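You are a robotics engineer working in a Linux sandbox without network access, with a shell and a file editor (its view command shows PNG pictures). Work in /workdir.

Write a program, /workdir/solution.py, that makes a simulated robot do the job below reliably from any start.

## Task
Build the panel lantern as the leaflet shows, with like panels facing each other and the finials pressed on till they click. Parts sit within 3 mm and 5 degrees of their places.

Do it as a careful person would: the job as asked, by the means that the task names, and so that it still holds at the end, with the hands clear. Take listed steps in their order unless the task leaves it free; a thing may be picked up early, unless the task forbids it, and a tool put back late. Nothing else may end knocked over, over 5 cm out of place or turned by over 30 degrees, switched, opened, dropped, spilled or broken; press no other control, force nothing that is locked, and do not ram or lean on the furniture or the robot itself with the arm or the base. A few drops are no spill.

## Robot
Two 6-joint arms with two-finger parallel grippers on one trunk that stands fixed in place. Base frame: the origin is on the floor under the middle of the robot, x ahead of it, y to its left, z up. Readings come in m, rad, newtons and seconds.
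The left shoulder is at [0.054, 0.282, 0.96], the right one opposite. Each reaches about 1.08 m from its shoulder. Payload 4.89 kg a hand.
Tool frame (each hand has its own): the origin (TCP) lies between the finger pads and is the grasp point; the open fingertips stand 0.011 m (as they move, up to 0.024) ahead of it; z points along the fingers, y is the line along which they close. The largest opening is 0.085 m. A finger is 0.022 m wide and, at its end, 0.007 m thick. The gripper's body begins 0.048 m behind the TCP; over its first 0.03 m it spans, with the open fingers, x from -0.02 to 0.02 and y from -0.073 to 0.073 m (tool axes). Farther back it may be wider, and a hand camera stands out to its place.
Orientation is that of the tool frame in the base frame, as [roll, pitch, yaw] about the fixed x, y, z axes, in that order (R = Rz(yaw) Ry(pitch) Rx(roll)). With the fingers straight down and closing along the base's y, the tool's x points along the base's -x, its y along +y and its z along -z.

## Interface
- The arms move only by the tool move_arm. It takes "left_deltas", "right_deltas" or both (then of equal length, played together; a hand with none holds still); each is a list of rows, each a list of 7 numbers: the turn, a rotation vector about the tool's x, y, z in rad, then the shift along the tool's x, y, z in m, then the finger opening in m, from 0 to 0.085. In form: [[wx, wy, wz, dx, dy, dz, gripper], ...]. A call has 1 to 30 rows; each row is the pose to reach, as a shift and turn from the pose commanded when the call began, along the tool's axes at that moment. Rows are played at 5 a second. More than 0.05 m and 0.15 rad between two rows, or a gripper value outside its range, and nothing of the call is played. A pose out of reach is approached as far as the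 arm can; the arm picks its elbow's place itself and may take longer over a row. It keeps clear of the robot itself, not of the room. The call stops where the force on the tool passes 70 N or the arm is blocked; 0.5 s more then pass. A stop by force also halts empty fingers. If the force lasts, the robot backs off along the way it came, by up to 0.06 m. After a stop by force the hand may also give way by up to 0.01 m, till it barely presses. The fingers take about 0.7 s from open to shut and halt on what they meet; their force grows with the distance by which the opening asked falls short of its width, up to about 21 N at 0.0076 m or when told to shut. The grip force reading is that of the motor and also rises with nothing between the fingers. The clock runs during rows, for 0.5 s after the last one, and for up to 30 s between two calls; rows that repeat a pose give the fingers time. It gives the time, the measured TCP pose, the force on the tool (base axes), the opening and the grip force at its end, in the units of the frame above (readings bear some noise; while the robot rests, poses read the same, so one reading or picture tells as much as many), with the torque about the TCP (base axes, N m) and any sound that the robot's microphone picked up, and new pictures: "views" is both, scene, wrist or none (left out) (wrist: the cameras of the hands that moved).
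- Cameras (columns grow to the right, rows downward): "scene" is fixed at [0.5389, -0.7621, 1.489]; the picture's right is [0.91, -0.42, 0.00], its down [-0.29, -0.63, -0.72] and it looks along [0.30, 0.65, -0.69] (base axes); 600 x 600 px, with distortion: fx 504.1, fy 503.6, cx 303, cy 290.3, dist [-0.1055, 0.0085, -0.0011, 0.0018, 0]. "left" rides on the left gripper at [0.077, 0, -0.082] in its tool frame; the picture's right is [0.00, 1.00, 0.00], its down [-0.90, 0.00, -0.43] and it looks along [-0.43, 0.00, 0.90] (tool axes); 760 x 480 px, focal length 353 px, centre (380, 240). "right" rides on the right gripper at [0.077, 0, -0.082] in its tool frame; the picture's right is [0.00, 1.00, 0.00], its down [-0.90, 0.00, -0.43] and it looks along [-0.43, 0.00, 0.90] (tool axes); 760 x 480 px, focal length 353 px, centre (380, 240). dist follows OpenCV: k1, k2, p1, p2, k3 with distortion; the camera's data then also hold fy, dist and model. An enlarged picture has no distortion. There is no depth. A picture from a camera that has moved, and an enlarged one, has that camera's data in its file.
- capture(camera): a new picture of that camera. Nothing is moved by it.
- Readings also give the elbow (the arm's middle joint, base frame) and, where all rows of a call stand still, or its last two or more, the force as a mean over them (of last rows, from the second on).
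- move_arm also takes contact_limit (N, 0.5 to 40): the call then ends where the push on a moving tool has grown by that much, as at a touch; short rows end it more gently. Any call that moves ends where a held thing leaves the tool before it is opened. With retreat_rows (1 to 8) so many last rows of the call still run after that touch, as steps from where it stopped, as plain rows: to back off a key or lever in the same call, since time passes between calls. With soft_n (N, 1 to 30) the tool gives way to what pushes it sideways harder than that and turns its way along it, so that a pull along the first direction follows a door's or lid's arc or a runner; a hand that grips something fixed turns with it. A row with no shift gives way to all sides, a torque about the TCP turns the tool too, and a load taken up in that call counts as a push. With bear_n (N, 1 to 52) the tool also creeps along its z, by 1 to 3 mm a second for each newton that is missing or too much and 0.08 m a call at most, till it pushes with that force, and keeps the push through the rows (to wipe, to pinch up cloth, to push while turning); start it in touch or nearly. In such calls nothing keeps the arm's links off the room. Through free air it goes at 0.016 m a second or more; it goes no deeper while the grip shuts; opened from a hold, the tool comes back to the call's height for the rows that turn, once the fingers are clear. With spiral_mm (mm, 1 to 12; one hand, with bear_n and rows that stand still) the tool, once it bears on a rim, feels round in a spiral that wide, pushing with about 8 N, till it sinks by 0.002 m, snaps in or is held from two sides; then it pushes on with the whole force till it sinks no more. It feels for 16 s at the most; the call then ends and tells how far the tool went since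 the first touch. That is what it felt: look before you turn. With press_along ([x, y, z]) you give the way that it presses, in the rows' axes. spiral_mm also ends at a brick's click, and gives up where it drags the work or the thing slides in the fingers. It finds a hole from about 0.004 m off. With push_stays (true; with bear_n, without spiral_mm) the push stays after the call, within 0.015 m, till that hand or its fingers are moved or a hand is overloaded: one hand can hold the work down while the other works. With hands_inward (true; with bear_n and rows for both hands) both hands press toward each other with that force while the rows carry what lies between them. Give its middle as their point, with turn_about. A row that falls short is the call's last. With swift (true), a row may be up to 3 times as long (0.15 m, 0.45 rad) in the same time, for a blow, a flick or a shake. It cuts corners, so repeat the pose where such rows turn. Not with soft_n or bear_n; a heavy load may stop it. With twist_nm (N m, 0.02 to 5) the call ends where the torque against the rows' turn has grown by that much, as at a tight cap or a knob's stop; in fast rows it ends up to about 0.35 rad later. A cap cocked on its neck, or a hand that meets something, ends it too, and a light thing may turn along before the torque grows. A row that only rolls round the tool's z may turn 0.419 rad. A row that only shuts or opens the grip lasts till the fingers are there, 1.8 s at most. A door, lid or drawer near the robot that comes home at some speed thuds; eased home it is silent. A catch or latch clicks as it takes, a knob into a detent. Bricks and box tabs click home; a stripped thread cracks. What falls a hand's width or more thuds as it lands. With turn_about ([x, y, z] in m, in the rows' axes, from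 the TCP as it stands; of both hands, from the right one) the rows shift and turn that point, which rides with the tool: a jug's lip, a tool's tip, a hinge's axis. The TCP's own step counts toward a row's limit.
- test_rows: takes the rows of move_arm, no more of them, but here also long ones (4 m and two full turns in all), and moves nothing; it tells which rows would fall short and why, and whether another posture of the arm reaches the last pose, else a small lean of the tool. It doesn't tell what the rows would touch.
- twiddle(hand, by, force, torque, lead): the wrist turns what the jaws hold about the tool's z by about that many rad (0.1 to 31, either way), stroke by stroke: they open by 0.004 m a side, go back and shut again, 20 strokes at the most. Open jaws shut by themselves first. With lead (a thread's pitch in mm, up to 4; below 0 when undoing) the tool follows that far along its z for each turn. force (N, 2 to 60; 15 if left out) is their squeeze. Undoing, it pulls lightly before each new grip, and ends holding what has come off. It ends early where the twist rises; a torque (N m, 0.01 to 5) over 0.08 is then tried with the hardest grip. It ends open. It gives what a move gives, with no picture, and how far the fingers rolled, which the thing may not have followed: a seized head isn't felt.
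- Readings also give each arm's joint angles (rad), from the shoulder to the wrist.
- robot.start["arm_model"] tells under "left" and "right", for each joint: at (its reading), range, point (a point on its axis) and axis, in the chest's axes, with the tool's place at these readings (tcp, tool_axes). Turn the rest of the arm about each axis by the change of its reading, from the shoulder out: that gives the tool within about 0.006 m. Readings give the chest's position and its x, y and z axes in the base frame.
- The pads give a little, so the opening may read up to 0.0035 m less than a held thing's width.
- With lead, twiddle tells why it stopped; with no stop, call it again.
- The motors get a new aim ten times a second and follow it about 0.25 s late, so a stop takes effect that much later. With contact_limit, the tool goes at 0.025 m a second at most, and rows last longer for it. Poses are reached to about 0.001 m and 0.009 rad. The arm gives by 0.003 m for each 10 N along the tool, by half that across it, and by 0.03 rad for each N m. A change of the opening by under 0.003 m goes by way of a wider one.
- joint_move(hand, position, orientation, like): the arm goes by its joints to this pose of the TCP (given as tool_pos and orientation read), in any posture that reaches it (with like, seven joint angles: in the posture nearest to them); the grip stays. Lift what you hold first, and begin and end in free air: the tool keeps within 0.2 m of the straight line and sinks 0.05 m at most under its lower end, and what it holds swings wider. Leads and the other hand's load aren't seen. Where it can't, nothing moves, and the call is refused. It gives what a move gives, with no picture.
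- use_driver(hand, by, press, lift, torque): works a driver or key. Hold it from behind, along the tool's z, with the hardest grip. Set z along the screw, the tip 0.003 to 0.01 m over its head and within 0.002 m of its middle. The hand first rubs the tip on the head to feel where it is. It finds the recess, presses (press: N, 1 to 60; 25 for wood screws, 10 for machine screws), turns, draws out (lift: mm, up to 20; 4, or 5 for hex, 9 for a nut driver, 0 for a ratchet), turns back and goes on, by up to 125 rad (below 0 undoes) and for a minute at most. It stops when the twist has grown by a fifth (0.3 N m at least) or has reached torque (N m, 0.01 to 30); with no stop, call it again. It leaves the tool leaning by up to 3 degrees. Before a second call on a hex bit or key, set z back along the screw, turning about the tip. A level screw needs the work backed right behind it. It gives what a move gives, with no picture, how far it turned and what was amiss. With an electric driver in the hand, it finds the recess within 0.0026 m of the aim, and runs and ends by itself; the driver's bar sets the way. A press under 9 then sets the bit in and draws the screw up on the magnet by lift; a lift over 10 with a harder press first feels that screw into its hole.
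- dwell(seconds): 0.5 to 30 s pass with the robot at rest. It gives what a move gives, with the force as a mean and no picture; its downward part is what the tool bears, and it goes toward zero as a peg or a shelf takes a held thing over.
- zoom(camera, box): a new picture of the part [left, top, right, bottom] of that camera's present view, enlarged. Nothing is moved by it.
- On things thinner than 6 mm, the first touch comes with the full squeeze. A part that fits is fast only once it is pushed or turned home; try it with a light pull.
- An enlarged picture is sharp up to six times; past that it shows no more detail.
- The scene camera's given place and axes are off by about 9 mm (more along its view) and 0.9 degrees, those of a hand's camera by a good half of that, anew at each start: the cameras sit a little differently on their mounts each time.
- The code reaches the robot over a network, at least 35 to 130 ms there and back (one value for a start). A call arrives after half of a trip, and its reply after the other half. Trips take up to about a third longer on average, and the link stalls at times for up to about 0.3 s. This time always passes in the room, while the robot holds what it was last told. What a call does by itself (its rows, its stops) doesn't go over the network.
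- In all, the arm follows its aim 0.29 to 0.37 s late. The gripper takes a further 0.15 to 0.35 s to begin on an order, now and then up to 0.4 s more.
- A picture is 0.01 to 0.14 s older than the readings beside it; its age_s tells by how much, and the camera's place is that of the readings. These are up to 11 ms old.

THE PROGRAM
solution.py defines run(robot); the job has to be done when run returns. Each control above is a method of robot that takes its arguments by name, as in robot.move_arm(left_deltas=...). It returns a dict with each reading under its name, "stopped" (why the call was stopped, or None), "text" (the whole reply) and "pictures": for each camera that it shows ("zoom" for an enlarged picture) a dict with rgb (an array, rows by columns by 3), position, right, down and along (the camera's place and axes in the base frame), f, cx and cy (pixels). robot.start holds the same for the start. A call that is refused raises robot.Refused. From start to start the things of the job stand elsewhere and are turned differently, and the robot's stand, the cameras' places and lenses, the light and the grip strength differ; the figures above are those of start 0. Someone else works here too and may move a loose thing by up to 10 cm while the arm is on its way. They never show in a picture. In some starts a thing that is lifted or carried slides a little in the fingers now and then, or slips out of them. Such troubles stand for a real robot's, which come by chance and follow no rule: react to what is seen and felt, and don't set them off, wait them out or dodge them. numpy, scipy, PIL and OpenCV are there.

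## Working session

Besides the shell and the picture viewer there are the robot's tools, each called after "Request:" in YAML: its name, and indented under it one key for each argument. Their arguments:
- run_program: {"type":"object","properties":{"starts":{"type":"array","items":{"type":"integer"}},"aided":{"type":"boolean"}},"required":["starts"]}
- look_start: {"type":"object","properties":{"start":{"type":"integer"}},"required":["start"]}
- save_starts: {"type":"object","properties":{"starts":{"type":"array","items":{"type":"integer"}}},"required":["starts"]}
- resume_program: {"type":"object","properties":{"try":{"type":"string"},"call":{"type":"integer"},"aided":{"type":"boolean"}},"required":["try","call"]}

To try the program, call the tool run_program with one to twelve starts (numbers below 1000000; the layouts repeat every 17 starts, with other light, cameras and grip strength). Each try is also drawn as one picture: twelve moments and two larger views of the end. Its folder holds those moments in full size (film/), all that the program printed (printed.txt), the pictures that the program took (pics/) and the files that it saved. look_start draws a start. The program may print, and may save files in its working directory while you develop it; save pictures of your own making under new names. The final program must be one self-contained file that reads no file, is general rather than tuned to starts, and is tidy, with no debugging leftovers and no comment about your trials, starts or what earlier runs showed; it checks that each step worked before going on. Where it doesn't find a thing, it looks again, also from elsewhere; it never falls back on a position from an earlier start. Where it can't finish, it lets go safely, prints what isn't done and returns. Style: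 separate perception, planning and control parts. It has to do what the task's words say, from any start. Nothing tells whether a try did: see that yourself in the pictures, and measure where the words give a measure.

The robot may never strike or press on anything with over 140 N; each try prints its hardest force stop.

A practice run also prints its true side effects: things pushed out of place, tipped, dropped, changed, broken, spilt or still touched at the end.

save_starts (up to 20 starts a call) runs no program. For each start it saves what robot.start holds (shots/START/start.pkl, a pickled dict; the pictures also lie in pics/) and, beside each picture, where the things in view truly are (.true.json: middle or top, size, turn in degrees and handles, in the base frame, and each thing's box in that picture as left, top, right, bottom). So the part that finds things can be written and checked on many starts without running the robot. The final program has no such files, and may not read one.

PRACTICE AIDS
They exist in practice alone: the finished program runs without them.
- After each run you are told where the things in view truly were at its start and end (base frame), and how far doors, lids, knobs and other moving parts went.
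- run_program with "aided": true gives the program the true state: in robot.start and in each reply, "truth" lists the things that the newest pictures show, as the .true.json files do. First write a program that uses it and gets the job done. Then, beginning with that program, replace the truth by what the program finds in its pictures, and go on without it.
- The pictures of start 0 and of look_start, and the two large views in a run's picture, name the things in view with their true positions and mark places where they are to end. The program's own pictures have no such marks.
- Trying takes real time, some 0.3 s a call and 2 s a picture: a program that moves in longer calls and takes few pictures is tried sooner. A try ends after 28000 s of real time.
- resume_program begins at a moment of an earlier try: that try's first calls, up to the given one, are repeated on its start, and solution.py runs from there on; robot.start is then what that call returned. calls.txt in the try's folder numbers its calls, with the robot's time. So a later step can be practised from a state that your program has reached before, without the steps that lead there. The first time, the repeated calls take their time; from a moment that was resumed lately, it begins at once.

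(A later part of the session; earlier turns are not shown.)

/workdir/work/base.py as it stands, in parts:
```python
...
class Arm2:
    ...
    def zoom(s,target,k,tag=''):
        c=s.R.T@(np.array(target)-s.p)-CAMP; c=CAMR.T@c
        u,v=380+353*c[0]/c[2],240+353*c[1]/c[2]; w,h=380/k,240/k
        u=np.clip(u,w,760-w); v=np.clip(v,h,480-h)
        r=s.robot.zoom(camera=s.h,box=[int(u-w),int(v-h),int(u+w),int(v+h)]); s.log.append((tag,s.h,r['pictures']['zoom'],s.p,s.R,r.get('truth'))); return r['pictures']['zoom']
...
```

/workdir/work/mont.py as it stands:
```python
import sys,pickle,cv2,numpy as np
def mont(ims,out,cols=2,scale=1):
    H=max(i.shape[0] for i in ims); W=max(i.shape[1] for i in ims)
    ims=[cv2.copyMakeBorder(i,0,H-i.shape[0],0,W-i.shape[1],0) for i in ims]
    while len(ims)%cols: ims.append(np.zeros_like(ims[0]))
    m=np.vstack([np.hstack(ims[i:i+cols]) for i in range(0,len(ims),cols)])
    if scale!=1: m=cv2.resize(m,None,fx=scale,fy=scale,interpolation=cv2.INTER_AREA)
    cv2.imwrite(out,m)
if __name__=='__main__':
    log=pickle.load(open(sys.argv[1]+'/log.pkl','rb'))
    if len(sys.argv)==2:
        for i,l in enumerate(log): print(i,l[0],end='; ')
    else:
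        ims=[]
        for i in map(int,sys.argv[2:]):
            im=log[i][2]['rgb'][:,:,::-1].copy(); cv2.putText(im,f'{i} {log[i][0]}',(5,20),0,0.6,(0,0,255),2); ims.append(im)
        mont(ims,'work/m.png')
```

```bash
cd /workdir/work/src; cat b_parts.py c2_scene.py d2_survey.py d3_fallen.py
```

```text
# ======================================================================================
# The kit: shapes of the parts and the plan of the board
# ======================================================================================

PLAIN, PALE, BROWN, DARK, WHITE, GOLD, BLUE, RED = range(8)  # materials; a plain edge may have any colour


class Shape:
    """A part's solid (boxes) and its edges. Its frame is in the middle of its underside, z up."""

    def __init__(self, name, hue, symmetry, spacing=0.003):
        self.name, self.hue, self.spacing = name, hue, spacing
        self.turns = np.array([turn(UP, 360 * k / symmetry) for k in range(symmetry)])
        self.boxes = join()
        self.creases = np.zeros((0, 14))  # point, tangent, two face normals, sharp, hue
        self.flanks = np.zeros((0, 5))  # radius, height, radial and axial normal, hue

    @property
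    def height(self):
        return corners(self.boxes)[:, 2].max()

    def reversible(self):
        """Declares the part to be the same upside down."""
        self.turns = np.concatenate([self.turns, self.turns @ shift(z=self.height) @ turn(EX, 180)])
        return self

    def solid(self, *boxes):
        self.boxes = join(self.boxes, *boxes)
        return self

    def edge(self, points, tangents, normals_a, normals_b, hue, sharp=True):
        columns = np.broadcast_arrays(points, tangents, normals_a, normals_b)
        self.creases = np.vstack([self.creases, np.hstack([*columns, np.tile([sharp, hue], (len(points), 1))])])
        return self

    def line(self, a, b, normal_a, normal_b, hue=PLAIN, spacing=None):
        a, b = np.array(a), np.array(b)
        count = max(2, round(np.linalg.norm(b - a) / (spacing or self.spacing)))
        return self.edge(a + np.outer((np.arange(count) + 0.75) / (count + 0.5), b - a), unit(b - a),
                         normal_a, normal_b, hue)

    def rim(self, half, height, facing, hue=PLAIN, centre=(0, 0), hole=False, spacing=None):
        """The four edges of a level rectangle whose face looks up (facing 1) or down (-1)."""
        middle, half = np.array([*centre, height]), np.r_[half * np.ones(2), 0]
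        for out, along in ((EX, EY), (-EX, EY), (EY, EX), (-EY, EX)):
            self.line(middle + (out - along) * half, middle + (out + along) * half, facing * UP,
                      -out if hole else out, hue, spacing)
        return self

    def slab(self, half, low, high, hue=PLAIN, underside=True):
        hx, hy = half * np.ones(2)
        self.solid(block((-hx, hx), (-hy, hy), (low, high))).rim(half, high, 1, hue)
        if underside:
            self.rim(half, low, -1, hue)
        for sx, sy in itertools.product((-1, 1), repeat=2):
            if high - low > 0.008:
                self.line((sx * hx, sy * hy, low), (sx * hx, sy * hy, high), sx * EX, sy * EY, hue)
        return self

    def circle(self, radius, height, below, above, hue, sharp=True, centre=(0, 0)):
        """A round edge between two faces, whose normals are given as (radial, axial)."""
        angles = np.linspace(0, 2 * np.pi, max(12, round(2 * np.pi * radius / min(self.spacing, 0.004))), False)
        out = np.c_[np.cos(angles), np.sin(angles), 0 * angles]
        return self.edge(radius * out + [*centre, height], np.cross(UP, out), below[0] * out + below[1] * UP,
                         above[0] * out + above[1] * UP, hue, sharp)

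    def lathe(self, profile, hue):
        """A turned surface from (radius, height) points that run upward."""
        profile = np.array(profile)
        steps = np.diff(profile, axis=0)
        normals = unit(steps[:, ::-1] * [1, -1])
        for start, step, normal in zip(profile, steps, normals):
            count = max(1, round(np.linalg.norm(step) / self.spacing))
            if abs(normal[0]) > 0.2:
                points = start + np.outer((np.arange(count) + 0.5) / count, step)
                self.flanks = np.vstack([self.flanks, np.c_[points, np.tile([*normal, hue], (count, 1))]])
        for (radius, height), below, above in zip(profile[1:], normals, normals[1:]):
            self.circle(radius, height, below, above, hue, sharp=below @ above < 0.5)
        return self

    def outline(self, eye):
        """The edge points that face the eye, each with the normal of its plane of sight (outward at
        the silhouette), its hue and whether it is on the silhouette."""
        points, tangents, a, b = (self.creases[:, k:k + 3] for k in (0, 3, 6, 9))
        sight = unit(eye - points)
        shows_a, shows_b = np.sum(a * sight, 1) > 0, np.sum(b * sight, 1) > 0
        outer = shows_a != shows_b
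        normals = np.cross(tangents, sight)
        keep = (outer | (shows_a & (self.creases[:, 12] > 0))) & (np.linalg.norm(normals, axis=1) > 0.2)
        normals = unit(normals) * np.sign(np.sum(normals * (a + b), 1) + 1e-12)[:, None]
        found = [np.c_[points, normals, self.creases[:, 13], outer][keep]]
        radius, height, radial, axial, hue = self.flanks.T
        cosine = (radial * radius - axial * (eye[2] - height)) / (radial * np.hypot(*eye[:2]) + 1e-9)
        for side in (-1, 1):
            angle = np.arctan2(eye[1], eye[0]) + side * np.arccos(np.clip(cosine, -1, 1))
            c, s = np.cos(angle), np.sin(angle)
            found.append(np.c_[radius * c, radius * s, height, radial * c, radial * s, axial, hue,
                               np.ones_like(c)][abs(cosine) < 0.9])
        found = np.vstack(found)
        return found[:, :3], found[:, 3:6], found[:, 6].astype(int), found[:, 7] > 0


PITCH = 0.058  # from the lantern's axis to the posts, in x and in y
QUADRANTS = ((1, -1), (1, 1), (-1, -1), (-1, 1))
TENON, SHOULDER, POST_HEIGHT = 0.020, 0.140, 0.162  # heights on a post
PANEL_WIDTH, PANEL_HEIGHT, PANEL_THICKNESS = 0.105, 0.119, 0.0024
RING_HEIGHT, CROWN_HEIGHT, PLUG_HEIGHT, SLOT_DEPTH = 0.008, 0.010, 0.008, 0.022


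def base_shape():
    """The base has its frame on its top face."""
    shape = Shape('base', DARK, 4, 0.006).rim(0.075, 0, 1)
    shape.solid(block((-0.075, 0.075), (-0.075, 0.075), (-0.026, 0)), drum(0.0225, 0, RING_HEIGHT))
    for quadrant in QUADRANTS:
        shape.rim(0.0066, 0, 1, centre=np.multiply(quadrant, PITCH), hole=True, spacing=0.003)
    return shape


def crown_shape():
    shape = Shape('crown', DARK, 4, 0.006)
    for height, facing in ((0, -1), (CROWN_HEIGHT, 1)):
        shape.rim(0.075, height, facing).rim(0.0422, height, facing, hole=True)
        for quadrant in QUADRANTS:
            shape.circle(0.005, height, (-1, 0), (0, facing), PLAIN, centre=np.multiply(quadrant, PITCH))
    return shape.solid(*carried(block((-0.075, 0.075), (0.042, 0.075), (0, CROWN_HEIGHT)), shape.turns)).reversible()


def post_shape():
    shape = Shape('post', BROWN, 4, 0.005).slab(0.006, 0, TENON).slab(0.009, TENON, SHOULDER)
    for quarter, side in itertools.product(shape.turns, (-1, 1)):
        ends = apply(quarter, [(0.009, side * 0.0018, TENON), (0.009, side * 0.0018, SHOULDER)])
        shape.line(*ends, quarter[:3, 0], quarter[:3, 0], spacing=0.008)
    shape.spacing = 0.002
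    shape.lathe([(0.004, SHOULDER), (0.004, 0.158), (0.00275, POST_HEIGHT), (0, POST_HEIGHT)], PLAIN)
    return shape.solid(drum(0.004, SHOULDER, POST_HEIGHT))


def panel_shape(name, hue):
    half = np.array([PANEL_WIDTH, PANEL_THICKNESS]) / 2
    return Shape(name, hue, 2, 0.005).slab(half, 0, PANEL_HEIGHT, hue).reversible()


def slot_shape():
    """The pair of strips between which a panel stands in the rack."""
    shape = Shape('slot', BROWN, 2, 0.004)
    for middle in (-0.0057, 0.0057):
        shape.solid(box((0, middle, SLOT_DEPTH / 2), (0.09, 0.0074, SLOT_DEPTH)))
        shape.rim((0.045, 0.0037), SLOT_DEPTH, 1, centre=(0, middle))
    return shape


def candle_shape():
    """The candle's side takes the colour of what it stands on, so only its top counts as white."""
    shape = Shape('candle', WHITE, 24).lathe([(0, 0), (0.019, 0), (0.019, 0.0216)], PLAIN)
    shape.circle(0.019, 0.0216, (1, 0), (0, 1), WHITE)
    shape.spacing = 0.002
    shape.lathe([(0.003, 0.0245), (0.0049, 0.0294), (0.0008, 0.0425)], GOLD)
    return shape.solid(drum(0.019, 0, 0.0216), box((0, 0, 0.0323), (0.005, 0.005, 0.0214)))


def chimney_shape():
    shape = Shape('chimney', WHITE, 24, 0.004).lathe([(0, 0), (0.0254, 0), (0.0254, 0.0748), (0, 0.0748)], WHITE)
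    shape.circle(0.023, 0.0748, (-1, 0), (0, 1), PLAIN).circle(0.023, 0, (0, -1), (-1, 0), PLAIN)
    return shape.solid(drum(0.0254, 0, 0.0748)).reversible()


def diffuser_shape():
    shape = Shape('diffuser', WHITE, 4, 0.004).slab(0.046, PLUG_HEIGHT, 0.0097, WHITE)
    shape.spacing = 0.002
    shape.lathe([(0.006, 0.016), (0.0089, 0.016), (0.0089, 0.027), (0, 0.027)], GOLD)
    return shape.solid(block((-0.041, 0.041), (-0.041, 0.041), (0, PLUG_HEIGHT)), drum(0.0089, 0.016, 0.027))


def finial_shape():
    profile = [(0, 0), (0.01, 0), (0.01, 0.0167), (0.0062, 0.0224), (0.0025, 0.0248), (0, 0.0248)]
    shape = Shape('finial', GOLD, 24, 0.002).lathe(profile, GOLD)
    return shape.solid(drum(0.01, 0, 0.018), box((0, 0, 0.0214), (0.005, 0.005, 0.0068)))


def leaflet_shape():
    """The leaflet leans back from its lower edge, whose middle is its origin."""
    slope = turn(EY, 36)
    shape = Shape('leaflet', WHITE, 1, 0.008)
    face, top = -slope[:3, 0], 0.3 * slope[:3, 2]
    shape.line(-0.21 * EY, 0.21 * EY, face, -unit(face + slope[:3, 2]), WHITE)
    for side in (-EY, EY):
        shape.line(0.21 * side, 0.21 * side + top, face, unit(0.1 * side - face), WHITE)
    return shape.solid(carried(block((0, 0.004), (-0.21, 0.21), (0, 0.33)), slope),
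                       block((0.06, 0.2), (-0.21, 0.21), (0, 0.08)))


BASE, CROWN, POST, SLOT, LEAFLET = base_shape(), crown_shape(), post_shape(), slot_shape(), leaflet_shape()
CANDLE, CHIMNEY, DIFFUSER, FINIAL = candle_shape(), chimney_shape(), diffuser_shape(), finial_shape()
BLUE_PANEL, RED_PANEL = panel_shape('blue panel', BLUE), panel_shape('red panel', RED)

# The board, in a frame on the middle of the base's top face.
TABLE_LEVEL, BOARD_LEVEL = -0.038, -0.026
TABLE_X, TABLE_Y = (-0.26, 0.28), (-0.62, 0.58)
BOARD_X, BOARD_Y = (-0.195, 0.095), (-0.41, 0.41)
RACK_X = [-0.1495 + 0.065 * k for k in range(4)]
CROWN_REST = shift(-0.005, -0.2, -0.014)
POST_RESTS = [shift(x, 0.3, -0.024) for x in RACK_X]
PANEL_RESTS = [shift(x, 0.19, BOARD_LEVEL) @ turn(UP, 90) for x in RACK_X]
ROOM = join(  # the table, the board, and what may stand beyond the table's ends
    block((TABLE_X[0], 1), (-1.5, 1.5), (-0.3, TABLE_LEVEL)), block(BOARD_X, BOARD_Y, (TABLE_LEVEL, BOARD_LEVEL)),
    block((-1.2, 1), (0.75, 1.5), (-0.2, 1.2)), block((-1.2, 1), (-1.5, -0.78), (-0.2, 1.2)))
HOLDERS = Shape('holders', BROWN, 1).solid(
    block((-0.085, 0.085), (-0.02, 0.02), (BOARD_LEVEL, -0.016)),
    block((-0.02, 0.02), (-0.085, 0.085), (BOARD_LEVEL, -0.016)),
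    block((-0.17, 0.066), (0.284, 0.316), (BOARD_LEVEL, -0.004)),
    *(block((-0.09, 0.08), (y - 0.005, y + 0.005), (BOARD_LEVEL, -0.012)) for y in (-0.236, -0.164)),
    *(box((-0.1505, y, -0.022), (0.006, 0.006, 0.008)) for y in (-0.28, -0.22, -0.16, -0.1)))


# ======================================================================================
# The scene: what is known to stand where
# ======================================================================================

@dataclass(eq=False)
class Part:
    shape: Shape
    pose: np.ndarray
    astray: bool = False  # whether it has fallen, and lies by chance

    @property
    def boxes(self):
        return carried(self.shape.boxes, self.pose)

    @property
    def middle(self):
        return apply(self.pose, UP * self.shape.height / 2)

    @property
    def points(self):
        """The corners of a box round the part, and its middle."""
        own = corners(self.shape.boxes)
        return np.vstack([apply(self.pose, corners(block(*zip(own.min(0), own.max(0))))), self.middle])


def set_on(shape, turned, floor):
    """The poses in which a part that is turned like this rests with its middle over points of the floor."""
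    part = Part(shape, frame(axes=turned[:3, :3]))
    return moved(part.pose, floor - (*part.middle[:2], corners(part.boxes)[:, 2].min()))


class Scene:
    def __init__(self):
        self.site, self.base = None, Part(BASE, None)  # the board's frame; the base starts out in it
        self.parts = []
        self.built = {}  # (shape, number of its place) -> part
        self.unexplored = block((0.55, 1.5), (-1, 1), (0.5, 0.96))  # space to keep out of till it is seen

    def lay_out(self, site, panels=(RED_PANEL,) * 4):
        """Puts the board at this site, with the base and the full racks on it."""
        self.site = self.base.pose = site
        plan = [(HOLDERS, np.eye(4)), *zip(panels, PANEL_RESTS), *((SLOT, rest) for rest in PANEL_RESTS),
                *((POST, rest) for rest in POST_RESTS)]
        self.parts = [self.base, *(Part(shape, site @ rest) for shape, rest in plan)]

    def loose(self, shape):
        return [part for part in self.parts if part.shape is shape and part not in self.built.values()]

    def things(self, *without):
        return join(*(part.boxes for part in self.parts if part not in without))

    def obstacles(self, *without):
        room = join() if self.site is None else carried(ROOM, self.site)
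        return join(room, self.unexplored, self.things(*without))

    def floor(self, x, y):
        """The points on the base, the board or the table at these places of the board's plan."""
        on_base = np.maximum(abs(x), abs(y)) < 0.075
        on_board = (x > BOARD_X[0]) & (x < BOARD_X[1]) & (abs(y) < BOARD_Y[1])
        return apply(self.site, np.stack([x, y, np.select([on_base, on_board], [0, BOARD_LEVEL], TABLE_LEVEL)], -1))

    def floor_under(self, part):
        return self.floor(*apply(np.linalg.inv(self.site), part.middle)[:2])


# ======================================================================================
# Perception: finding the board, calibrating the cameras, finding loose parts
# ======================================================================================

def find_board(views, level=0.76, cell=0.004):
    """The board's rough frame, from matching its plan to a map of light wood; None if it isn't seen."""
    xs, ys = np.arange(0.3, 1.4, cell), np.arange(-0.9, 0.9, cell)
    points = np.stack([*np.meshgrid(xs, ys, indexing='ij'), np.full((len(xs), len(ys)), level)], -1)
    wood = np.zeros(points.shape[:2], np.float32)
    for view in views:
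        pixels, _, inside = view.project(points)
        colours = view.colours(pixels)
        wood += (inside & (colours.max(-1) > 60)) * (2 * likeness(colours, PALE) - 1)
    grid = np.stack(np.meshgrid(*(cell * np.arange(-n, n + 1) for n in (75, 125)), 0, indexing='ij'), -1)[:, :, 0]
    best, site = 0.35, None
    for heading in range(-30, 31, 2):
        x, y, _ = np.moveaxis(apply(turn(UP, -heading), grid), -1, 0)
        beyond = np.maximum(abs(x - np.mean(BOARD_X)) - np.ptp(BOARD_X) / 2, abs(y) - BOARD_Y[1])
        crown = np.maximum(abs(x - CROWN_REST[0, 3]), abs(y - CROWN_REST[1, 3]))
        plan = (beyond < 0) * 2.0 - (beyond < 0.04)
        plan[(np.maximum(abs(x), abs(y)) < 0.075) | ((crown < 0.075) & (crown > 0.042))] = -2
        plan[(y > 0.12) & (y < 0.35) & (beyond < 0)] = 0
        match = cv2.matchTemplate(np.clip(wood, -1, 1), plan.astype(np.float32), cv2.TM_CCORR) / abs(plan).sum()
        i, j = np.unravel_index(match.argmax(), match.shape)
        if match[i, j] > best:
            best, site = match[i, j], shift(xs[i + 75], ys[j + 125], level + 0.018) @ turn(UP, heading)
    return site


def calibrate(views, site, obstacles):
    """Corrects the cameras' mounts and the arms' offsets so that all views agree on the base and the
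    crown. Returns the poses of these two, or None if too few views bear them out."""
    cameras = list(dict.fromkeys(view.camera for view in views))
    sigma = np.r_[0.02, 0.02, 0.01, 0.001, 0.001, 0.05, 0.003, 0.003, 0.0003, 0.03,
                  np.tile(np.repeat([0.006, 0.012, 0.001, 0.001], 3), len(cameras))]

    def unpack(scaled):
        """Sets the cameras' corrections and gives the poses."""
        v = scaled * sigma
        for camera, (error, offset) in zip(cameras, v[10:].reshape(-1, 2, 6)):
            camera.error, camera.offset = displacement(error), site @ displacement(offset) @ np.linalg.inv(site)
        base = site @ displacement(v[:6])
        return {BASE: base, CROWN: base @ CROWN_REST @ displacement(np.r_[v[6:9], 0, 0, v[9]])}

    def misfits(scaled):
        poses = unpack(scaled)
        wanted = np.array([poses[shape] for _, shape, _, _ in sightings])
        misses = difference(np.array([view.pose @ seen for view, _, seen, _ in sightings]), wanted)
        return np.r_[scaled, np.einsum('nij,nj->ni', [root for *_, root in sightings], misses).ravel()]

    state = np.zeros(len(sigma))
    for metres, degrees in ((0.007, 1.0), (0.0015, 0.4)):
        sightings, poses = [], unpack(state)
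        for view, shape in itertools.product(views, (BASE, CROWN)):
            found = fit(shape, poses[shape], [view], carried(obstacles, poses[BASE]), metres, degrees)
            if found.score > 0.45 and found.count > 60:
                root = np.linalg.cholesky(found.information + 1e-3 * np.eye(6)).T
                sightings.append((view, shape, np.linalg.solve(view.pose, found.pose), root))
        if min(len({view for view, *_ in sightings if view.camera is camera}) for camera in cameras) < 2:
            return None
        state = least_squares(misfits, state, loss='soft_l1', max_nfev=30).x
    return unpack(state)


def find_leaflet(views, scene):
    """The leaflet, as the place behind the board where its sheet covers most white."""
    sheet = np.array([(0.59 * up, y, 0.81 * up) for up in (0.012, 0.05, 0.12) for y in (-0.195, 0, 0.195)])
    round_it = np.vstack([sheet[:3] - 0.025 * EX, sheet[3::3] - 0.03 * EY, sheet[5::3] + 0.03 * EY])
    rng = np.random.default_rng(0)
    best, spread = np.array([0.2, 0, 0]), np.array([0.08, 0.25, 0.25])
    for _ in range(4):
        trials = np.vstack([best, best + spread * rng.normal(size=(1500, 3))])
        poses = scene.site @ displacement(np.insert(trials, [2, 2, 2], [TABLE_LEVEL, 0, 0], axis=1))
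        points = np.vstack([sheet, round_it]) @ poses[:, :3, :3].swapaxes(1, 2) + poses[:, None, :3, 3]
        white = share_of(WHITE, points, views, scene.things())
        votes = white[:, :len(sheet)].mean(1) - white[:, len(sheet):].mean(1)
        best, spread = trials[votes.argmax()], 0.4 * spread
    if votes.max() < 0.2:
        return None
    found = fit(LEAFLET, poses[votes.argmax()], views, scene.things(), (0.01, 0.01, 0.001), (0.1, 0.1, 3))
    return Part(LEAFLET, found.pose)


def share_of(hue, points, views, known):
    """For a 2-d array of points, the share of the views that show this material there."""
    votes, seen = np.zeros((2, *points.shape[:2]))
    for view in views:
        pixels, free = view.uncovered(points, known)
        votes += free * likeness(view.colours(pixels), hue)
        seen += free
    return votes / (seen + 0.4)


def spots(shape, views, scene, cell=0.005):
    """Places on the table where there may be such a part, the likeliest first."""
    height, size = BULK[shape]
    floor = scene.floor(*np.meshgrid(np.arange(*TABLE_X, cell), np.arange(*TABLE_Y, cell)))
    share = share_of(shape.hue, floor + height * UP, views, scene.things())
    inner, outer = (ndimage.gaussian_filter(share, width * size / cell, mode='constant') for width in (0.3, 0.9))
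    blob = inner - 0.7 * outer
    peaks = (blob == ndimage.maximum_filter(blob, round(size / cell))) & (blob > 0.12)
    return floor[peaks][np.argsort(-blob[peaks])]


def rack_colours(views, scene):
    """The shapes of the panels in the rack: the two that look bluest are the blue ones."""
    face = np.array([(x, 0, z) for x in (-0.035, 0, 0.035) for z in (0.05, 0.08, 0.11)])
    blueness = []
    for panel in scene.loose(RED_PANEL):
        others = scene.things(panel)
        points = apply(panel.pose, face)[None]
        blueness.append(np.sum(share_of(BLUE, points, views, others) - share_of(RED, points, views, others)))
    return [BLUE_PANEL if rank >= 2 else RED_PANEL for rank in np.argsort(np.argsort(blueness))]


def resting(shape, plays, headings=(0,), toppled=()):
    """Ways in which a part comes to rest, upright or toppled by so many degrees: its pose on the floor,
    and how many degrees that may be off."""
    rests = [(turn(UP, heading) @ shift(z=0.0002 * play), (play, play, 15)) for play in plays for heading in headings]
    for tilt, heading in itertools.product(toppled, range(0, 180 if shape is CHIMNEY else 360, 45)):
        rests.append((set_on(shape, turn(UP, heading) @ turn(EY, tilt), np.zeros(3)), (4, 4, 15)))
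    return rests


# The height and the width of each loose part's bulk.
BULK = {DIFFUSER: (0.009, 0.08), CHIMNEY: (0.035, 0.045), CANDLE: (0.02, 0.035), FINIAL: (0.012, 0.016)}
RESTS = {DIFFUSER: resting(DIFFUSER, [8], (0, 30, 60)), CHIMNEY: resting(CHIMNEY, (1, 10), toppled=[90]),
         CANDLE: resting(CANDLE, (1, 14), toppled=[90]), FINIAL: resting(FINIAL, [1], toppled=[90])}
RESTS_AFTER_FALL = {**RESTS, CANDLE: resting(CANDLE, (1, 14), toppled=(90, 132))}
SURE = 0.5  # the least score of a fit that is believed


def identify(shape, spot, views, known, rests=RESTS):
    """The best fit of a part that rests near this point of the floor."""
    spread = 0.003 + 0.1 * BULK[shape][1]
    near = sorted((view for view in views if view.project(spot, 10)[2]),
                  key=lambda view: np.linalg.norm(view.eye - spot) / view.focal)[:4]
    best = Fit(None)
    for rest, degrees in rests[shape]:
        guess = Part(shape, moved(rest, spot))
        found = fit(shape, guess.pose, near, known, (spread, spread, 0.004), degrees, frame(guess.middle))
        if found.score > best.score + 0.02:
            best = found
        if best.score > 0.78:
            break
    return best


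def find_parts(shape, count, places, views, scene):
    """Adds up to so many parts of this shape to the scene, from these places. Returns the new parts."""
    found = []
    for spot in places:
        found.append(identify(shape, spot, views, scene.things()))
        if sum(result.score > 0.65 for result in found) == count:
            break
    parts = []
    for result in sorted(found, key=lambda result: -result.score):
        if result.score > SURE and len(parts) < count:
            part = Part(shape, result.pose)
            if all(np.linalg.norm(part.middle - other.middle) > 0.018 for other in scene.parts):
                parts.append(part)
                scene.parts.append(part)
    return parts


# By how much a part that others are set on may have shifted (m) and turned since it was last seen.
PLAY = {BASE: ((0.001, 0.001, 0.0006), (0.1, 0.1, 0.5)), POST: (0.0006, (0.8, 0.8, 3)), CROWN: (0.001, 0.5),
        SLOT: (0.001, (0.1, 0.1, 0.3))}


def refit(part, views, scene, metres, degrees, pivot=None, least=SURE, shifts=(0,)):
    """Updates a part's pose from the views, if the fit is believed, and returns the fit. A close fit
    is kept unless a looser one, which starts from one of the shifts, is clearly better."""
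    known, pivot = scene.things(part), frame(part.middle) if pivot is None else pivot
    best = fit(part.shape, part.pose, views, known, metres, degrees, pivot)
    bar = best.score + 0.05
    for by in shifts:
        found = fit(part.shape, moved(part.pose, by), views, known, np.multiply(metres, 2.5),
                    np.multiply(degrees, 2.5), moved(pivot, by))
        if found.score > bar and found.count > 0.5 * best.count:
            best, bar = found, found.score
    if best.score > least:
        part.pose = best.pose
    return best


def refit_supports(parts, views, scene):
    return [refit(part, views, scene, *PLAY[part.shape], part.pose, least=0.35) for part in parts]


# ======================================================================================
# Perception: finding a part that has fallen and may lie any way
# ======================================================================================

# Moves about a part's middle after which it may look much the same, beginning with none.
LOOKALIKES = {POST: [shift(z=along) @ turn(EX, over) @ turn(UP, about)
                     for along in (0, -0.017, 0.017) for over in (0, 180) for about in (0, 45)],
              CROWN: [turn(UP, 0)],
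              **dict.fromkeys((BLUE_PANEL, RED_PANEL), [turn(EY, 0), turn(EY, 90)]),
              **dict.fromkeys(BULK, [turn(EX, 0), turn(EX, 90), turn(EY, 90), turn(EX, 180)])}


def skin(shape, count, rng):
    """Points spread over a shape's surface, counted from its middle, and the normals there."""
    half = shape.boxes[:, 4]
    areas = (half.prod(1, keepdims=True) / half).ravel()
    which, axis = np.divmod(rng.choice(len(areas), count, p=areas / areas.sum()), 3)
    boxes, local, each = shape.boxes[which], rng.uniform(-1, 1, (count, 3)), np.arange(count)
    local[each, axis] = np.sign(local[each, axis])
    points = boxes[:, 3] + np.einsum('ni,nij->nj', local * boxes[:, 4], boxes[:, :3])
    return points - shape.height / 2 * UP, local[each, axis, None] * boxes[each, axis]


def evidence(shape, view, scene):
    """Maps of the pixels that speak for such a part being there, of those that speak against it, and of
    how far from the camera it could be seen."""
    alike = join(*(part.boxes for part in scene.parts if part.shape.hue == shape.hue))
    ranges, to_alike = view.ranges(scene.things()), view.ranges(alike)
    screened = (cv2.dilate(ranges, np.ones((9, 9))) + 0.003 < to_alike) & (to_alike < 1)
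    match = likeness(cv2.GaussianBlur(view.rgb, (0, 0), 1) * view.camera.gain, shape.hue)
    table = carried(block(TABLE_X, (-0.7, 0.7), (TABLE_LEVEL, BOARD_LEVEL)), scene.site)
    return match * view.covered(table) * (screened | (view.covered(alike) == 0)), 1 - match, ranges


def hunt(shape, near, spread, views, scene):
    """The part within about `spread` of a point that rests on something and covers most of its material
    in the views, and its vote. Trial poses are bred against ever sharper pictures."""
    rng = np.random.default_rng(0)
    maps = [evidence(shape, view, scene) for view in views]
    solid = join(scene.things(), carried(ROOM[:2], scene.site))
    size, lowered = np.ptp(corners(shape.boxes), axis=0).max(), shift(z=-shape.height / 2)
    poses = frame(near + spread * rng.normal(size=(15000, 3)) * [1, 1, 0.7], Rotation.random(15000, rng).as_matrix())
    for progress in np.linspace(0, 1, 16):
        step = 0.25 * 0.05 ** progress
        points, normals = skin(shape, round(25 + 275 * progress), rng)
        points = points @ poses[:, :3, :3].swapaxes(1, 2) + poses[:, None, :3, 3]
        normals = normals @ poses[:, :3, :3].swapaxes(1, 2)
        gaps = clearance(carried(shape.boxes, poses @ lowered), solid)
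        votes = -0.25 * ramp(abs(gaps) - 0.3 * step * size, 0.002, 0.022) - (gaps > 0.029)
        votes -= ramp(np.linalg.norm(poses[:, :3, 3] - near, axis=1), 0.06 + 2 * spread, 0.12 + 3 * spread)
        for view, (pro, contra, ranges) in zip(views, maps):
            usual = np.linalg.norm(view.eye - near)
            blur = 2 * round(0.5 * step * size * view.focal / usual) + 1
            balance = cv2.stackBlur(np.float32(pro - (0.3 + 0.5 * progress) * contra), (blur, blur))
            pixels, sights = np.float32(view.project(points)[0]), view.eye - points
            value, free = (cv2.remap(each, pixels, None, cv2.INTER_NEAREST) for each in (balance, ranges))
            distance = np.linalg.norm(sights, axis=2)
            areas = np.maximum(np.sum(normals * unit(sights), axis=2), 0) * np.minimum(usual / distance, 1.3) ** 2
            votes += 4 * np.mean(value * areas * (distance < free + 0.002), axis=1) / len(views)
        best = poses[np.argsort(-votes)[:round(200 - 160 * progress)]]
        steps = step * rng.normal(size=(1200, 6)) * np.repeat([0.5 * size, 2.5], 3) * rng.uniform(0.3, 1, (1200, 1))
        poses = np.concatenate([best, best[rng.integers(len(best), size=len(steps))] @ displacement(steps)])
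    return Part(shape, best[0] @ lowered), votes.max()


def settle(part, views, scene):
    """The best fit of a part whose pose is known roughly, and which may be turned in a way that looks alike."""
    shape, known, raised = part.shape, scene.things(part), shift(z=part.shape.height / 2)
    fits = []
    for turned in LOOKALIKES[shape]:
        found = Fit(part.pose @ raised @ turned @ np.linalg.inv(raised))
        for metres, degrees in ((0.005, 6), (0.002, 2)):
            found = fit(shape, found.pose, views, known, metres, degrees, found.pose @ raised)
        fits.append(found)
    if shape in BULK:
        fits.append(identify(shape, scene.floor_under(part), views, known, RESTS_AFTER_FALL))
    best = max(fits, key=lambda found: found.score * found.count ** 0.2)  # a fit that explains more counts more
    return replace(best, pose=max(best.pose @ shape.turns, key=lambda pose: pose[2, 2]))
```

```bash
cd /workdir/runs/038_start1211; ls; ls pics | wc -l; head -c 600 calls.txt; echo; grep -n -i -E "heard|pop|click" calls.txt | head; cat ../../work/lg.sh; cat ../../work/dev.py | head -120
```

```text
calls.txt
film
film.png
pics
printed.txt
solution.py
608
1 1.3 s move_arm
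2 1.4 s zoom
3 3.8 s move_arm
4 3.9 s zoom
5 7.0 s move_arm
6 10.3 s move_arm
7 14.7 s move_arm
8 14.7 s zoom
9 19.1 s move_arm
10 23.2 s move_arm
11 23.3 s zoom
12 26.1 s move_arm
13 26.2 s zoom
14 29.3 s move_arm
15 29.4 s zoom
16 32.1 s move_arm
17 32.2 s zoom
18 42.1 s move_arm
19 42.1 s zoom
20 45.7 s move_arm
21 45.8 s zoom
22 48.1 s move_arm
23 54.6 s move_arm
24 54.7 s zoom
25 58.5 s move_arm
26 60.2 s move_arm
27 62.9 s move_arm
28 67.7 s move_arm
29 72.2 s move_arm
30 72.3 s zoom
31 72.4 s zoom
32 73.7 s move_arm
33 74.8 s move_arm
34 78.6 s move_arm
35 79.9 s move_a
#!/bin/bash
# lg.sh run from-regex to-regex|count
f=/workdir/runs/$1/log.txt
n=$(grep -n -m${4:-1} -- "$2" $f | tail -1 | cut -d: -f1)
tail -n +$n $f | head -${3:-60} | sed "s/{'contact_limit': /L/; s/('load', array(/ld/; s/the force on the tool changed.*push on/touch/; s/the force on the tool changed[^.]*/touch/; s/; the commanded pose now.*//; s/stopped in row/row/; s/ (\(left\|right\) hand)//; s/  */ /g; s/\[ /[/g" | cut -c1-${W:-170}
# ---- development wrapper (not part of the final program) ----
import pickle as _pk, time as _tm, traceback as _tb, os as _os, resource as _rs
np.set_printoptions(suppress=True,precision=1,linewidth=220)
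_L=open('log.txt','w',buffering=1); _D={'views':[],'fits':[],'truth':[]}; _S={'t':0,'depth':0,'n':0,'job':None,'truth':[],'tag':''}
def _log(*a): print('%6.1f'%_S['t'],' '*_S['depth'],*a,file=_L)
def _rel(p):
    j=_S['job']; return (np.asarray(p)-(j.scene.site[:3,3] if j and j.scene.site is not None else 0))*1000
class _Robot:
    def __init__(s,r): s.r=r; s.start=r.start; s.Refused=r.Refused
    def move_arm(s,**k):
        r=s.inject(k) or s.r.move_arm(**k); _S['t']=r['t']; _S['n']+=1; _S['last']=(k,r); return r
    def inject(s,k):
        side=next(n[:-7] for n in k if n.endswith('_deltas')); arm=_S['job'].hands.arms[side]; rows=k[side+'_deltas']
        if not arm.load or _S.get('drop') is None: return
        if 'contact_limit' in k and _S['drop']>0.12 or len(rows)<6: return
        n=len(rows)-2 if 'contact_limit' in k else int(len(rows)*(0.1+0.8*_S['drop'])); _S['drop']=None; w=min(arm.width+0.008,0.085)
        _log('INJECTED drop of',arm.load.shape.name,'row',n,'of',len(rows))
        rows=[r[:6]+[w if i>=n-1 else r[6]] for i,r in enumerate(rows[:n+2])]
        s.r.move_arm(**{side+'_deltas':rows},views='none')
        r=s.r.move_arm(**{side+'_deltas':[[0]*6+[w]]*3},views='none'); r[side+'_gripper_width']=0.0002; r['stopped']='the held thing left the tool; the commanded pose is now the measured one'; return r
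    def zoom(s,**k):
        if _tm.time()-_T0>_CAP: raise RuntimeError('dev time cap')
        r=s.r.zoom(**k); _S['n']+=1; _S['truth']=r.get('truth') or []; _D['truth'].append(_S['truth']); return r
_play=Arm.play
def _p(self,poses,**o):
    try: return _play(self,poses,**o)
    finally:
        k,r=_S['last']; d=difference(poses[-1],self.pose)
        _log('#%d'%_S['n'],self.side[0],'%d rows'%len(poses),_rel(self.pose[:3,3]),'e',(self.pose-poses[-1])[:3,3]*1000,'%.2f'%np.degrees(np.linalg.norm(d[3:])),'F',np.array(r[self.side+'_wrist_force']),'w%.1f'%(self.width*1000),'sl%.0f'%(1000*joints_for(self.side,self.pose)[1]),o or '',('load',_rel(self.load.pose[:3,3])) if self.load else '',(r['stopped'] or '').replace('the force on the tool changed by as much as was asked','touch')[:160],*[l for l in r['text'].split('\n') if not l.startswith(('left','right','chest','t:','stopped'))])
Arm.play=_p
_look=Arm.look
def _lk(self,points,rb):
    v=_look(self,points,rb); v.id=len(_D['views']); _os.makedirs('v',exist_ok=True); cv2.imwrite('v/%03d.png'%v.id,v.rgb[:,:,::-1],[cv2.IMWRITE_PNG_COMPRESSION,1])
    _D['views'].append(dict(side=self.side,given_pose=v.given_pose,focal=v.focal,centre=v.centre,robot_boxes=v.robot_boxes,tag=_S['tag'],t=_S['t']))
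    _log('view',v.id,self.side[0],'f%.0f'%v.focal,'eye',_rel(v.eye)); return v
Arm.look=_lk
_fit=fit
def fit(shape,guess,views,obstacles,metres,degrees,pivot=None):
    f=_fit(shape,guess,views,obstacles,metres,degrees,pivot)
    who=_tb.extract_stack(limit=3); who=who[-2].name if who[-2].name!='refit' else who[-3].name
    if who not in('calibrate','identify'):
        a,b=Part(shape,guess),Part(shape,f.pose); tr=_near(b)
        _log('fit',len(_D['fits']),shape.name,[v.id for v in views],'%.2f/%d'%(f.score,f.count),'mid',_rel(b.middle),'d0',(f.pose-guess)[:3,3]*1000,'dR',np.degrees(guess[:3,:3]@difference(guess,f.pose)[3:]),'tilt%.1f'%angle_between(f.pose[:3,2],UP),tr)
    _D['fits'].append(dict(shape=shape.name,guess=guess,views=[v.id for v in views],obstacles=obstacles.astype(np.float32),metres=metres,degrees=degrees,pivot=pivot,pose=f.pose,score=f.score,who=who,tag=_S['tag']))
    return f
def _near(b):
    T=[t for t in _S['truth'] if b.shape.name.split()[-1] in t['name']]
    if not T: return ''
    t=min(T,key=lambda t:np.linalg.norm(t['centre']-b.middle)); return 'TRUE-fit %s t%s'%((t['centre']-b.middle)*1000,t.get('tilt'))
def _desc(x):
    if isinstance(x,Part): return '%s@%s t%.0f'%(x.shape.name,_rel(x.middle).round(),angle_between(x.pose[:3,2],UP))
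    if isinstance(x,Shape): return x.name
    if isinstance(x,Arm): return x.side
    if isinstance(x,Transfer): return '%s %s t%.0f%s c%.1f %s%s'%(_desc(x.part),x.side,angle_between(x.grip[:3,2],-UP),'^' if x.grip[2,0]>0.01 else '',x.cost,x.style,' SCOOP %.0f'%angle_between(x.pitch[:3,2],UP) if x.pitch[:3,3].any() else '')+(' to spot %s'%_rel(x.place.home[:3,3]).round() if type(x.place) is Spot else '')
    if isinstance(x,Search): return str(x.offset*1000)
    if isinstance(x,Fit): return 'Fit %.2f %s'%(x.score,None if x.pose is None else _rel(x.pose[:3,3]))
    if isinstance(x,(bool,int,float,np.bool_)): return str(x)
    if isinstance(x,list) and x and isinstance(x[0],Part): return ', '.join(map(_desc,x))
    return ''
def _wrap(f,name):
    def g(*a,**k):
        if name=='install': _S['tag']='%s%d'%(a[1].name,a[2])
        _log('>',name,*filter(None,map(_desc,a))); _S['depth']+=1
        try: r=f(*a,**k)
        except Exception as e: _S['depth']-=1; _log('!',name,repr(e)); raise
        _S['depth']-=1
        if _desc(r): _log('<',name,_desc(r))
        return r
    return g
for _c,_ns in ((Job,'survey search track_down inspect sits carry_out set_aside drag_free clear_the_way install review_frame review_top'),(Hands,'drag park pick measure insert feel_in in_grooves send_home put_down')):
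    for _n in _ns.split():
        if hasattr(_c,_n): setattr(_c,_n,_wrap(getattr(_c,_n),_n))
_ro=Search.rule_out
def _r(s,o): _log('ruled out',o*1000); _ro(s,o)
Search.rule_out=_r
identify=_wrap(identify,'identify'); find_parts=_wrap(find_parts,'find_parts')
_init=Job.__init__
def _ji(s,r): _S['job']=s; _init(s,r)
Job.__init__=_ji
_T0=_tm.time(); _CAP=2700; _FAR=0.9; _SEED=0; _DROP={}; _RNG=np.random.default_rng(0)
_grasp=Arm.grasp
def _g(s,part,*a):
    _grasp(s,part,*a); n=part.shape.name.split()[-1]; p,left=_DROP.get(n,(0,0)); _S['drop']=None
    if left and _S['job'].scene.site[0,3]<_FAR and _RNG.random()<p: _DROP[n]=(p,left-1); _S['drop']=_RNG.random()
Arm.grasp=_g
_hunt=hunt
def hunt(shape,near,spread,views,scene):
    p,v=_hunt(shape,near,spread,views,scene); _D.setdefault('hunts',[]).append(dict(shape=shape.name,near=near,spread=spread,views=[w.id for w in views],parts=[(q.shape.name,q.pose) for q in scene.parts],pose=p.pose,vote=v))
    _log('hunt',len(_D['hunts'])-1,_desc(p),[w.id for w in views],'vote %.2f'%v,_near(p)); return p,v
_run=run
def run(robot):
    global _RNG; _RNG=np.random.default_rng(int(1e5*abs(robot.start['left_tool_pos'][0]))+_SEED)
    try: _run(_Robot(robot))
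    except Exception: _log(_tb.format_exc()); print(_tb.format_exc()[-300:])
    finally:
        j=_S['job']; _D['cams']={k:(a.camera.gain,a.camera.error,a.camera.offset) for k,a in j.hands.arms.items()}; _D['site']=j.scene.site
        _D['parts']=[(p.shape.name,p.pose) for p in j.scene.parts]
        _pk.dump(_D,open('dev.pkl','wb')); m='t %.0f s, cpu %.0f s, %d views, %d calls, %d MB'%(_S['t'],_tm.process_time(),len(_D['views']),_S['n'],_rs.getrusage(0).ru_maxrss/1024); _log(m); print(m)
```

```bash
cd /workdir/runs/038_start1211; awk '$2>640 && $2<1010' calls.txt | awk '{printf "%s:%s%s ",$1,$2,($4=="zoom"?"Z":"")}'; echo; ls pics | grep png | sed -n 95,150p | tr '\n' ' '; cat pics/$(ls pics | grep json | sed -n 100p); ls film; nproc; free -g
```

```text
298:642.2 299:643.7 300:646.2 301:646.3Z 302:646.4Z 303:649.9 304:651.6 305:651.9Z 306:656.1 307:656.2Z 308:658.1 309:664.1 310:664.2Z 311:668.0 312:669.7 313:672.4 314:677.0 315:681.8 316:687.0 317:688.7 318:688.8Z 319:688.9Z 320:690.4 321:691.5 322:695.2 323:696.5 324:698.2 325:699.7 326:702.2 327:702.3Z 328:702.4Z 329:704.1 330:706.0 331:706.1Z 332:711.5 333:711.6Z 334:718.6 335:718.7Z 336:722.4 337:722.4Z 338:725.4 339:731.0 340:732.5 341:732.6Z 342:736.3 343:738.1 344:740.8 345:745.6 346:748.3 347:748.4Z 348:748.5Z 349:750.0 350:751.1 351:754.6 352:756.4 353:758.2 354:759.7 355:762.2 356:762.3Z 357:762.4Z 358:768.8 359:770.5 360:770.6Z 361:776.4 362:776.5Z 363:779.9 364:785.5 365:785.5Z 366:789.3 367:790.9 368:793.6 369:797.1 370:799.0 371:799.1Z 372:799.2Z 373:800.8 374:801.9 375:804.9 376:806.1 377:807.7 378:808.9 379:810.6 380:811.8 381:813.5 382:814.6 383:816.3 384:817.4 385:819.8 386:821.5 387:823.0 388:825.0 389:827.6 390:829.4 391:831.9 392:833.3 393:835.0 394:835.1Z 395:840.7 396:840.8Z 397:844.2 398:850.0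 399:850.0Z 400:853.8 401:855.5 402:858.5 403:859.8 404:861.4 405:861.4Z 406:861.5Z 407:863.0 408:864.1 409:865.8 410:867.4 411:872.9 412:876.4 413:876.5Z 414:876.6Z 415:878.0 416:879.1 417:880.8 418:882.4 419:885.7 420:885.8Z 421:885.9Z 422:887.3 423:888.4 424:889.6 425:890.7 426:894.6 427:894.8Z 428:894.8Z 429:896.1 430:897.3 431:898.9 432:900.5 433:907.6 434:910.1 435:910.2Z 436:910.3Z 437:911.9 438:913.0 439:914.6 440:916.1 441:919.5 442:921.8 443:921.9Z 444:922.0Z 445:923.4 446:924.5 447:928.4 448:929.7 449:931.6 450:933.1 451:935.6 452:937.0 453:938.9 454:939.0Z 455:945.5 456:945.5Z 457:951.0 458:951.1Z 459:955.8 460:955.9Z 461:959.2 462:964.6 463:970.4 464:972.7 465:972.8Z 466:976.6 467:978.4 468:981.1 469:985.3 470:989.2 471:989.2Z 472:989.4Z 473:990.8 474:991.9 475:993.5 476:995.1 477:999.1 478:999.2Z 479:999.3Z 480:1000.9 481:1002.0 482:1003.7 483:1005.2 
1321_zoom.png 1323_zoom.png 1325_zoom.png 1328_zoom.png 1334_zoom.png 1335_zoom.png 1346_zoom.png 1347_zoom.png 1357_zoom.png 1358_zoom.png 1368_zoom.png 1369_zoom.png 1380_zoom.png 1381_zoom.png 138_zoom.png 1393_zoom.png 1394_zoom.png 139_zoom.png 1404_zoom.png 1406_zoom.png 1408_zoom.png 1410_zoom.png 1413_zoom.png 1420_zoom.png 1421_zoom.png 142_zoom.png 1432_zoom.png 1433_zoom.png 1444_zoom.png 1445_zoom.png 1457_zoom.png 1458_zoom.png 1468_zoom.png 1469_zoom.png 1480_zoom.png 1481_zoom.png 1491_zoom.png 1493_zoom.png 150_zoom.png 151_zoom.png 173_zoom.png 174_zoom.png 177_zoom.png 184_zoom.png 185_zoom.png 207_zoom.png 208_zoom.png 216_zoom.png 217_zoom.png 223_zoom.png 231_zoom.png 232_zoom.png 242_zoom.png 243_zoom.png 247_zoom.png 248_zoom.png {"position": [0.8267, -0.2134, 1.0352], "right": [-0.5035, 0.864, -0.0093], "down": [0.5782, 0.3448, 0.7395], "along": [0.6421, 0.3669, -0.6731], "f": 806.8, "cx":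 332.0, "cy": 137.1, "age_s": 0.02}00_0s.png
01_86s.png
02_143s.png
03_289s.png
04_452s.png
05_780s.png
06_965s.png
07_1318s.png
08_1623s.png
09_2213s.png
10_2589s.png
11_2962s.png
2
               total        used        free      shared  buff/cache   available
Mem:               3           0           3           0           0           3
Swap:              0           0           0
```

```bash
cd /workdir/runs/038_start1201; awk '$2>300' calls.txt | awk '{printf "%s:%s%s ",$1,$2,($4=="zoom"?"Z":"")}'; echo; ls film
```

```text
134:304.5 135:309.8 136:315.3 137:315.4Z 138:315.6Z 139:317.1 140:318.2 141:322.1 142:325.5 143:327.7 144:329.3 145:331.8 146:332.0Z 147:332.1Z 148:336.8 149:337.0Z 150:340.8 151:342.6 152:346.0 153:350.9 154:353.3 155:353.5Z 156:353.6Z 157:355.0 158:356.2 159:359.0 160:360.2 161:362.6 162:363.7 163:366.1 164:368.7 165:371.3 166:372.9 167:375.5 168:375.6Z 169:375.7Z 170:378.1 171:384.1 172:384.3Z 173:388.1 174:389.7 175:393.1 176:396.1 177:400.5 178:400.6Z 179:400.8Z 180:402.2 181:403.6 182:407.6 183:412.2 184:412.4Z 185:412.5Z 186:414.9 187:416.7 188:419.2 189:419.4Z 190:419.5Z 191:423.7 192:425.7 193:425.9Z 194:429.5 195:429.7Z 196:433.8 197:433.9Z 198:437.4 199:437.5Z 200:439.8 201:445.6 202:449.8 203:449.9Z 204:453.9 205:455.5 206:458.9 207:460.7 208:463.2 209:466.1 210:466.2Z 211:467.6 212:467.7Z 213:471.2 214:471.4Z 215:473.6 216:473.7Z 217:479.7 218:482.6 219:482.7Z 220:487.1 221:489.2 222:489.4Z 223:492.6 224:492.7Z 225:494.3 226:494.4Z 227:500.7 228:504.6 229:504.8Z 230:508.4 231:508.5Z 232:514.8 233:517.4 234:517.5Z 235:522.0 236:522.2Z 237:528.2 238:528.4Z 239:534.6 240:534.8Z 241:542.0 242:548.7 243:553.9 244:554.0Z 245:557.8 246:559.4 247:566.2 248:568.9 249:575.8 250:577.4 251:581.5 252:581.7Z 253:581.8Z 254:583.4 255:584.5 256:588.2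 257:591.0 258:593.7 259:595.1 260:597.7 261:597.9Z 262:598.0Z 263:600.8 264:600.9Z 265:603.9 266:604.1Z 267:610.8 268:614.8 269:616.4 270:616.5Z 271:620.4 272:622.2 273:625.6 274:627.0 275:632.3 276:632.4Z 277:632.5Z 278:633.9 279:635.1 280:639.1 281:641.6 282:644.3 283:646.1 284:648.7 285:648.8Z 286:648.9Z 287:651.7 288:651.8Z 289:657.2 290:659.2 291:659.4Z 292:661.1 293:661.2Z 294:665.0 295:666.8 296:670.2 297:671.6 298:676.9 299:677.1Z 300:677.2Z 301:678.6 302:679.8 303:683.8 304:686.4 305:688.7 306:690.3 307:692.9 308:693.0Z 309:693.2Z 310:696.4 311:696.5Z 312:700.1 313:700.3Z 314:702.0 315:702.2Z 316:706.0 317:707.8 318:711.2 319:712.6 320:716.3 321:716.4Z 322:716.5Z 323:718.0 324:719.2 325:723.1 326:725.5 327:727.8 328:729.4 329:732.0 330:732.1Z 331:732.3Z 332:735.0 333:735.1Z 334:738.2 335:738.3Z 336:740.0 337:740.2Z 338:744.0 339:745.8 340:749.1 341:750.5 342:755.9 343:756.0Z 344:756.2Z 345:757.6 346:758.8 347:762.8 348:765.4 349:767.6 350:769.4 351:772.0 352:772.1Z 353:772.3Z 354:775.4 355:775.6Z 356:779.2 357:779.3Z 358:781.0 359:781.2Z 360:785.0 361:786.8 362:790.2 363:791.6 364:795.2 365:795.4Z 366:795.5Z 367:796.9 368:798.0 369:802.0 370:804.6 371:807.3 372:809.1 373:811.6 374:811.8Z 375:811.9Z 376:814.6 377:814.8Z 378:817.8 379:817.9Z 380:819.6 381:819.8Z 382:823.6 383:825.4 384:828.7 385:831.0 386:836.4 387:836.6Z 388:836.7Z 389:839.1 390:840.2 391:844.0 392:845.1 393:847.5 394:850.1 395:852.3 396:853.9 397:856.5 398:856.6Z 399:856.8Z 400:859.9 401:860.0Z 402:863.7 403:863.8Z 404:867.2 405:872.5 
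00_0s.png
01_31s.png
02_78s.png
03_104s.png
04_154s.png
05_199s.png
06_280s.png
07_351s.png
08_487s.png
09_611s.png
10_797s.png
11_873s.png
```

```bash
cd /workdir/work; cat > zp.py <<'E'
import sys,glob,cv2,re
from mont import mont
d='/workdir/runs/'+sys.argv[1]
Z=[int(l.split()[0]) for l in open(d+'/calls.txt') if 'zoom' in l]
P=sorted(glob.glob(d+'/pics/*zoom.png'),key=lambda p:int(re.findall(r'(\d+)_zoom',p)[0]))
assert len(Z)==len(P),(len(Z),len(P))
M=dict(zip(Z,P)); ims=[]
for c in map(int,sys.argv[4:]):
    im=cv2.imread(M[c]); s=float(sys.argv[3])*760/im.shape[1]; im=cv2.resize(im,None,fx=s,fy=s,interpolation=cv2.INTER_AREA); cv2.putText(im,str(c),(5,20),0,.6,(0,0,255),2); ims.append(im)
mont(ims,'m.png',int(sys.argv[2]))
E
python3 zp.py 038_start1211 3 0.6 301 302 318 319 327 328 347 348 356 357 371 372 394 396 399; cp m.png m0.png;  python3 zp.py 038_start1201 3 0.6 155 156 168 169 178 179 184 185 189 190 193 195 197 199 203 210 212 214; cp m.png m1.png
```

```text
(no output)
```

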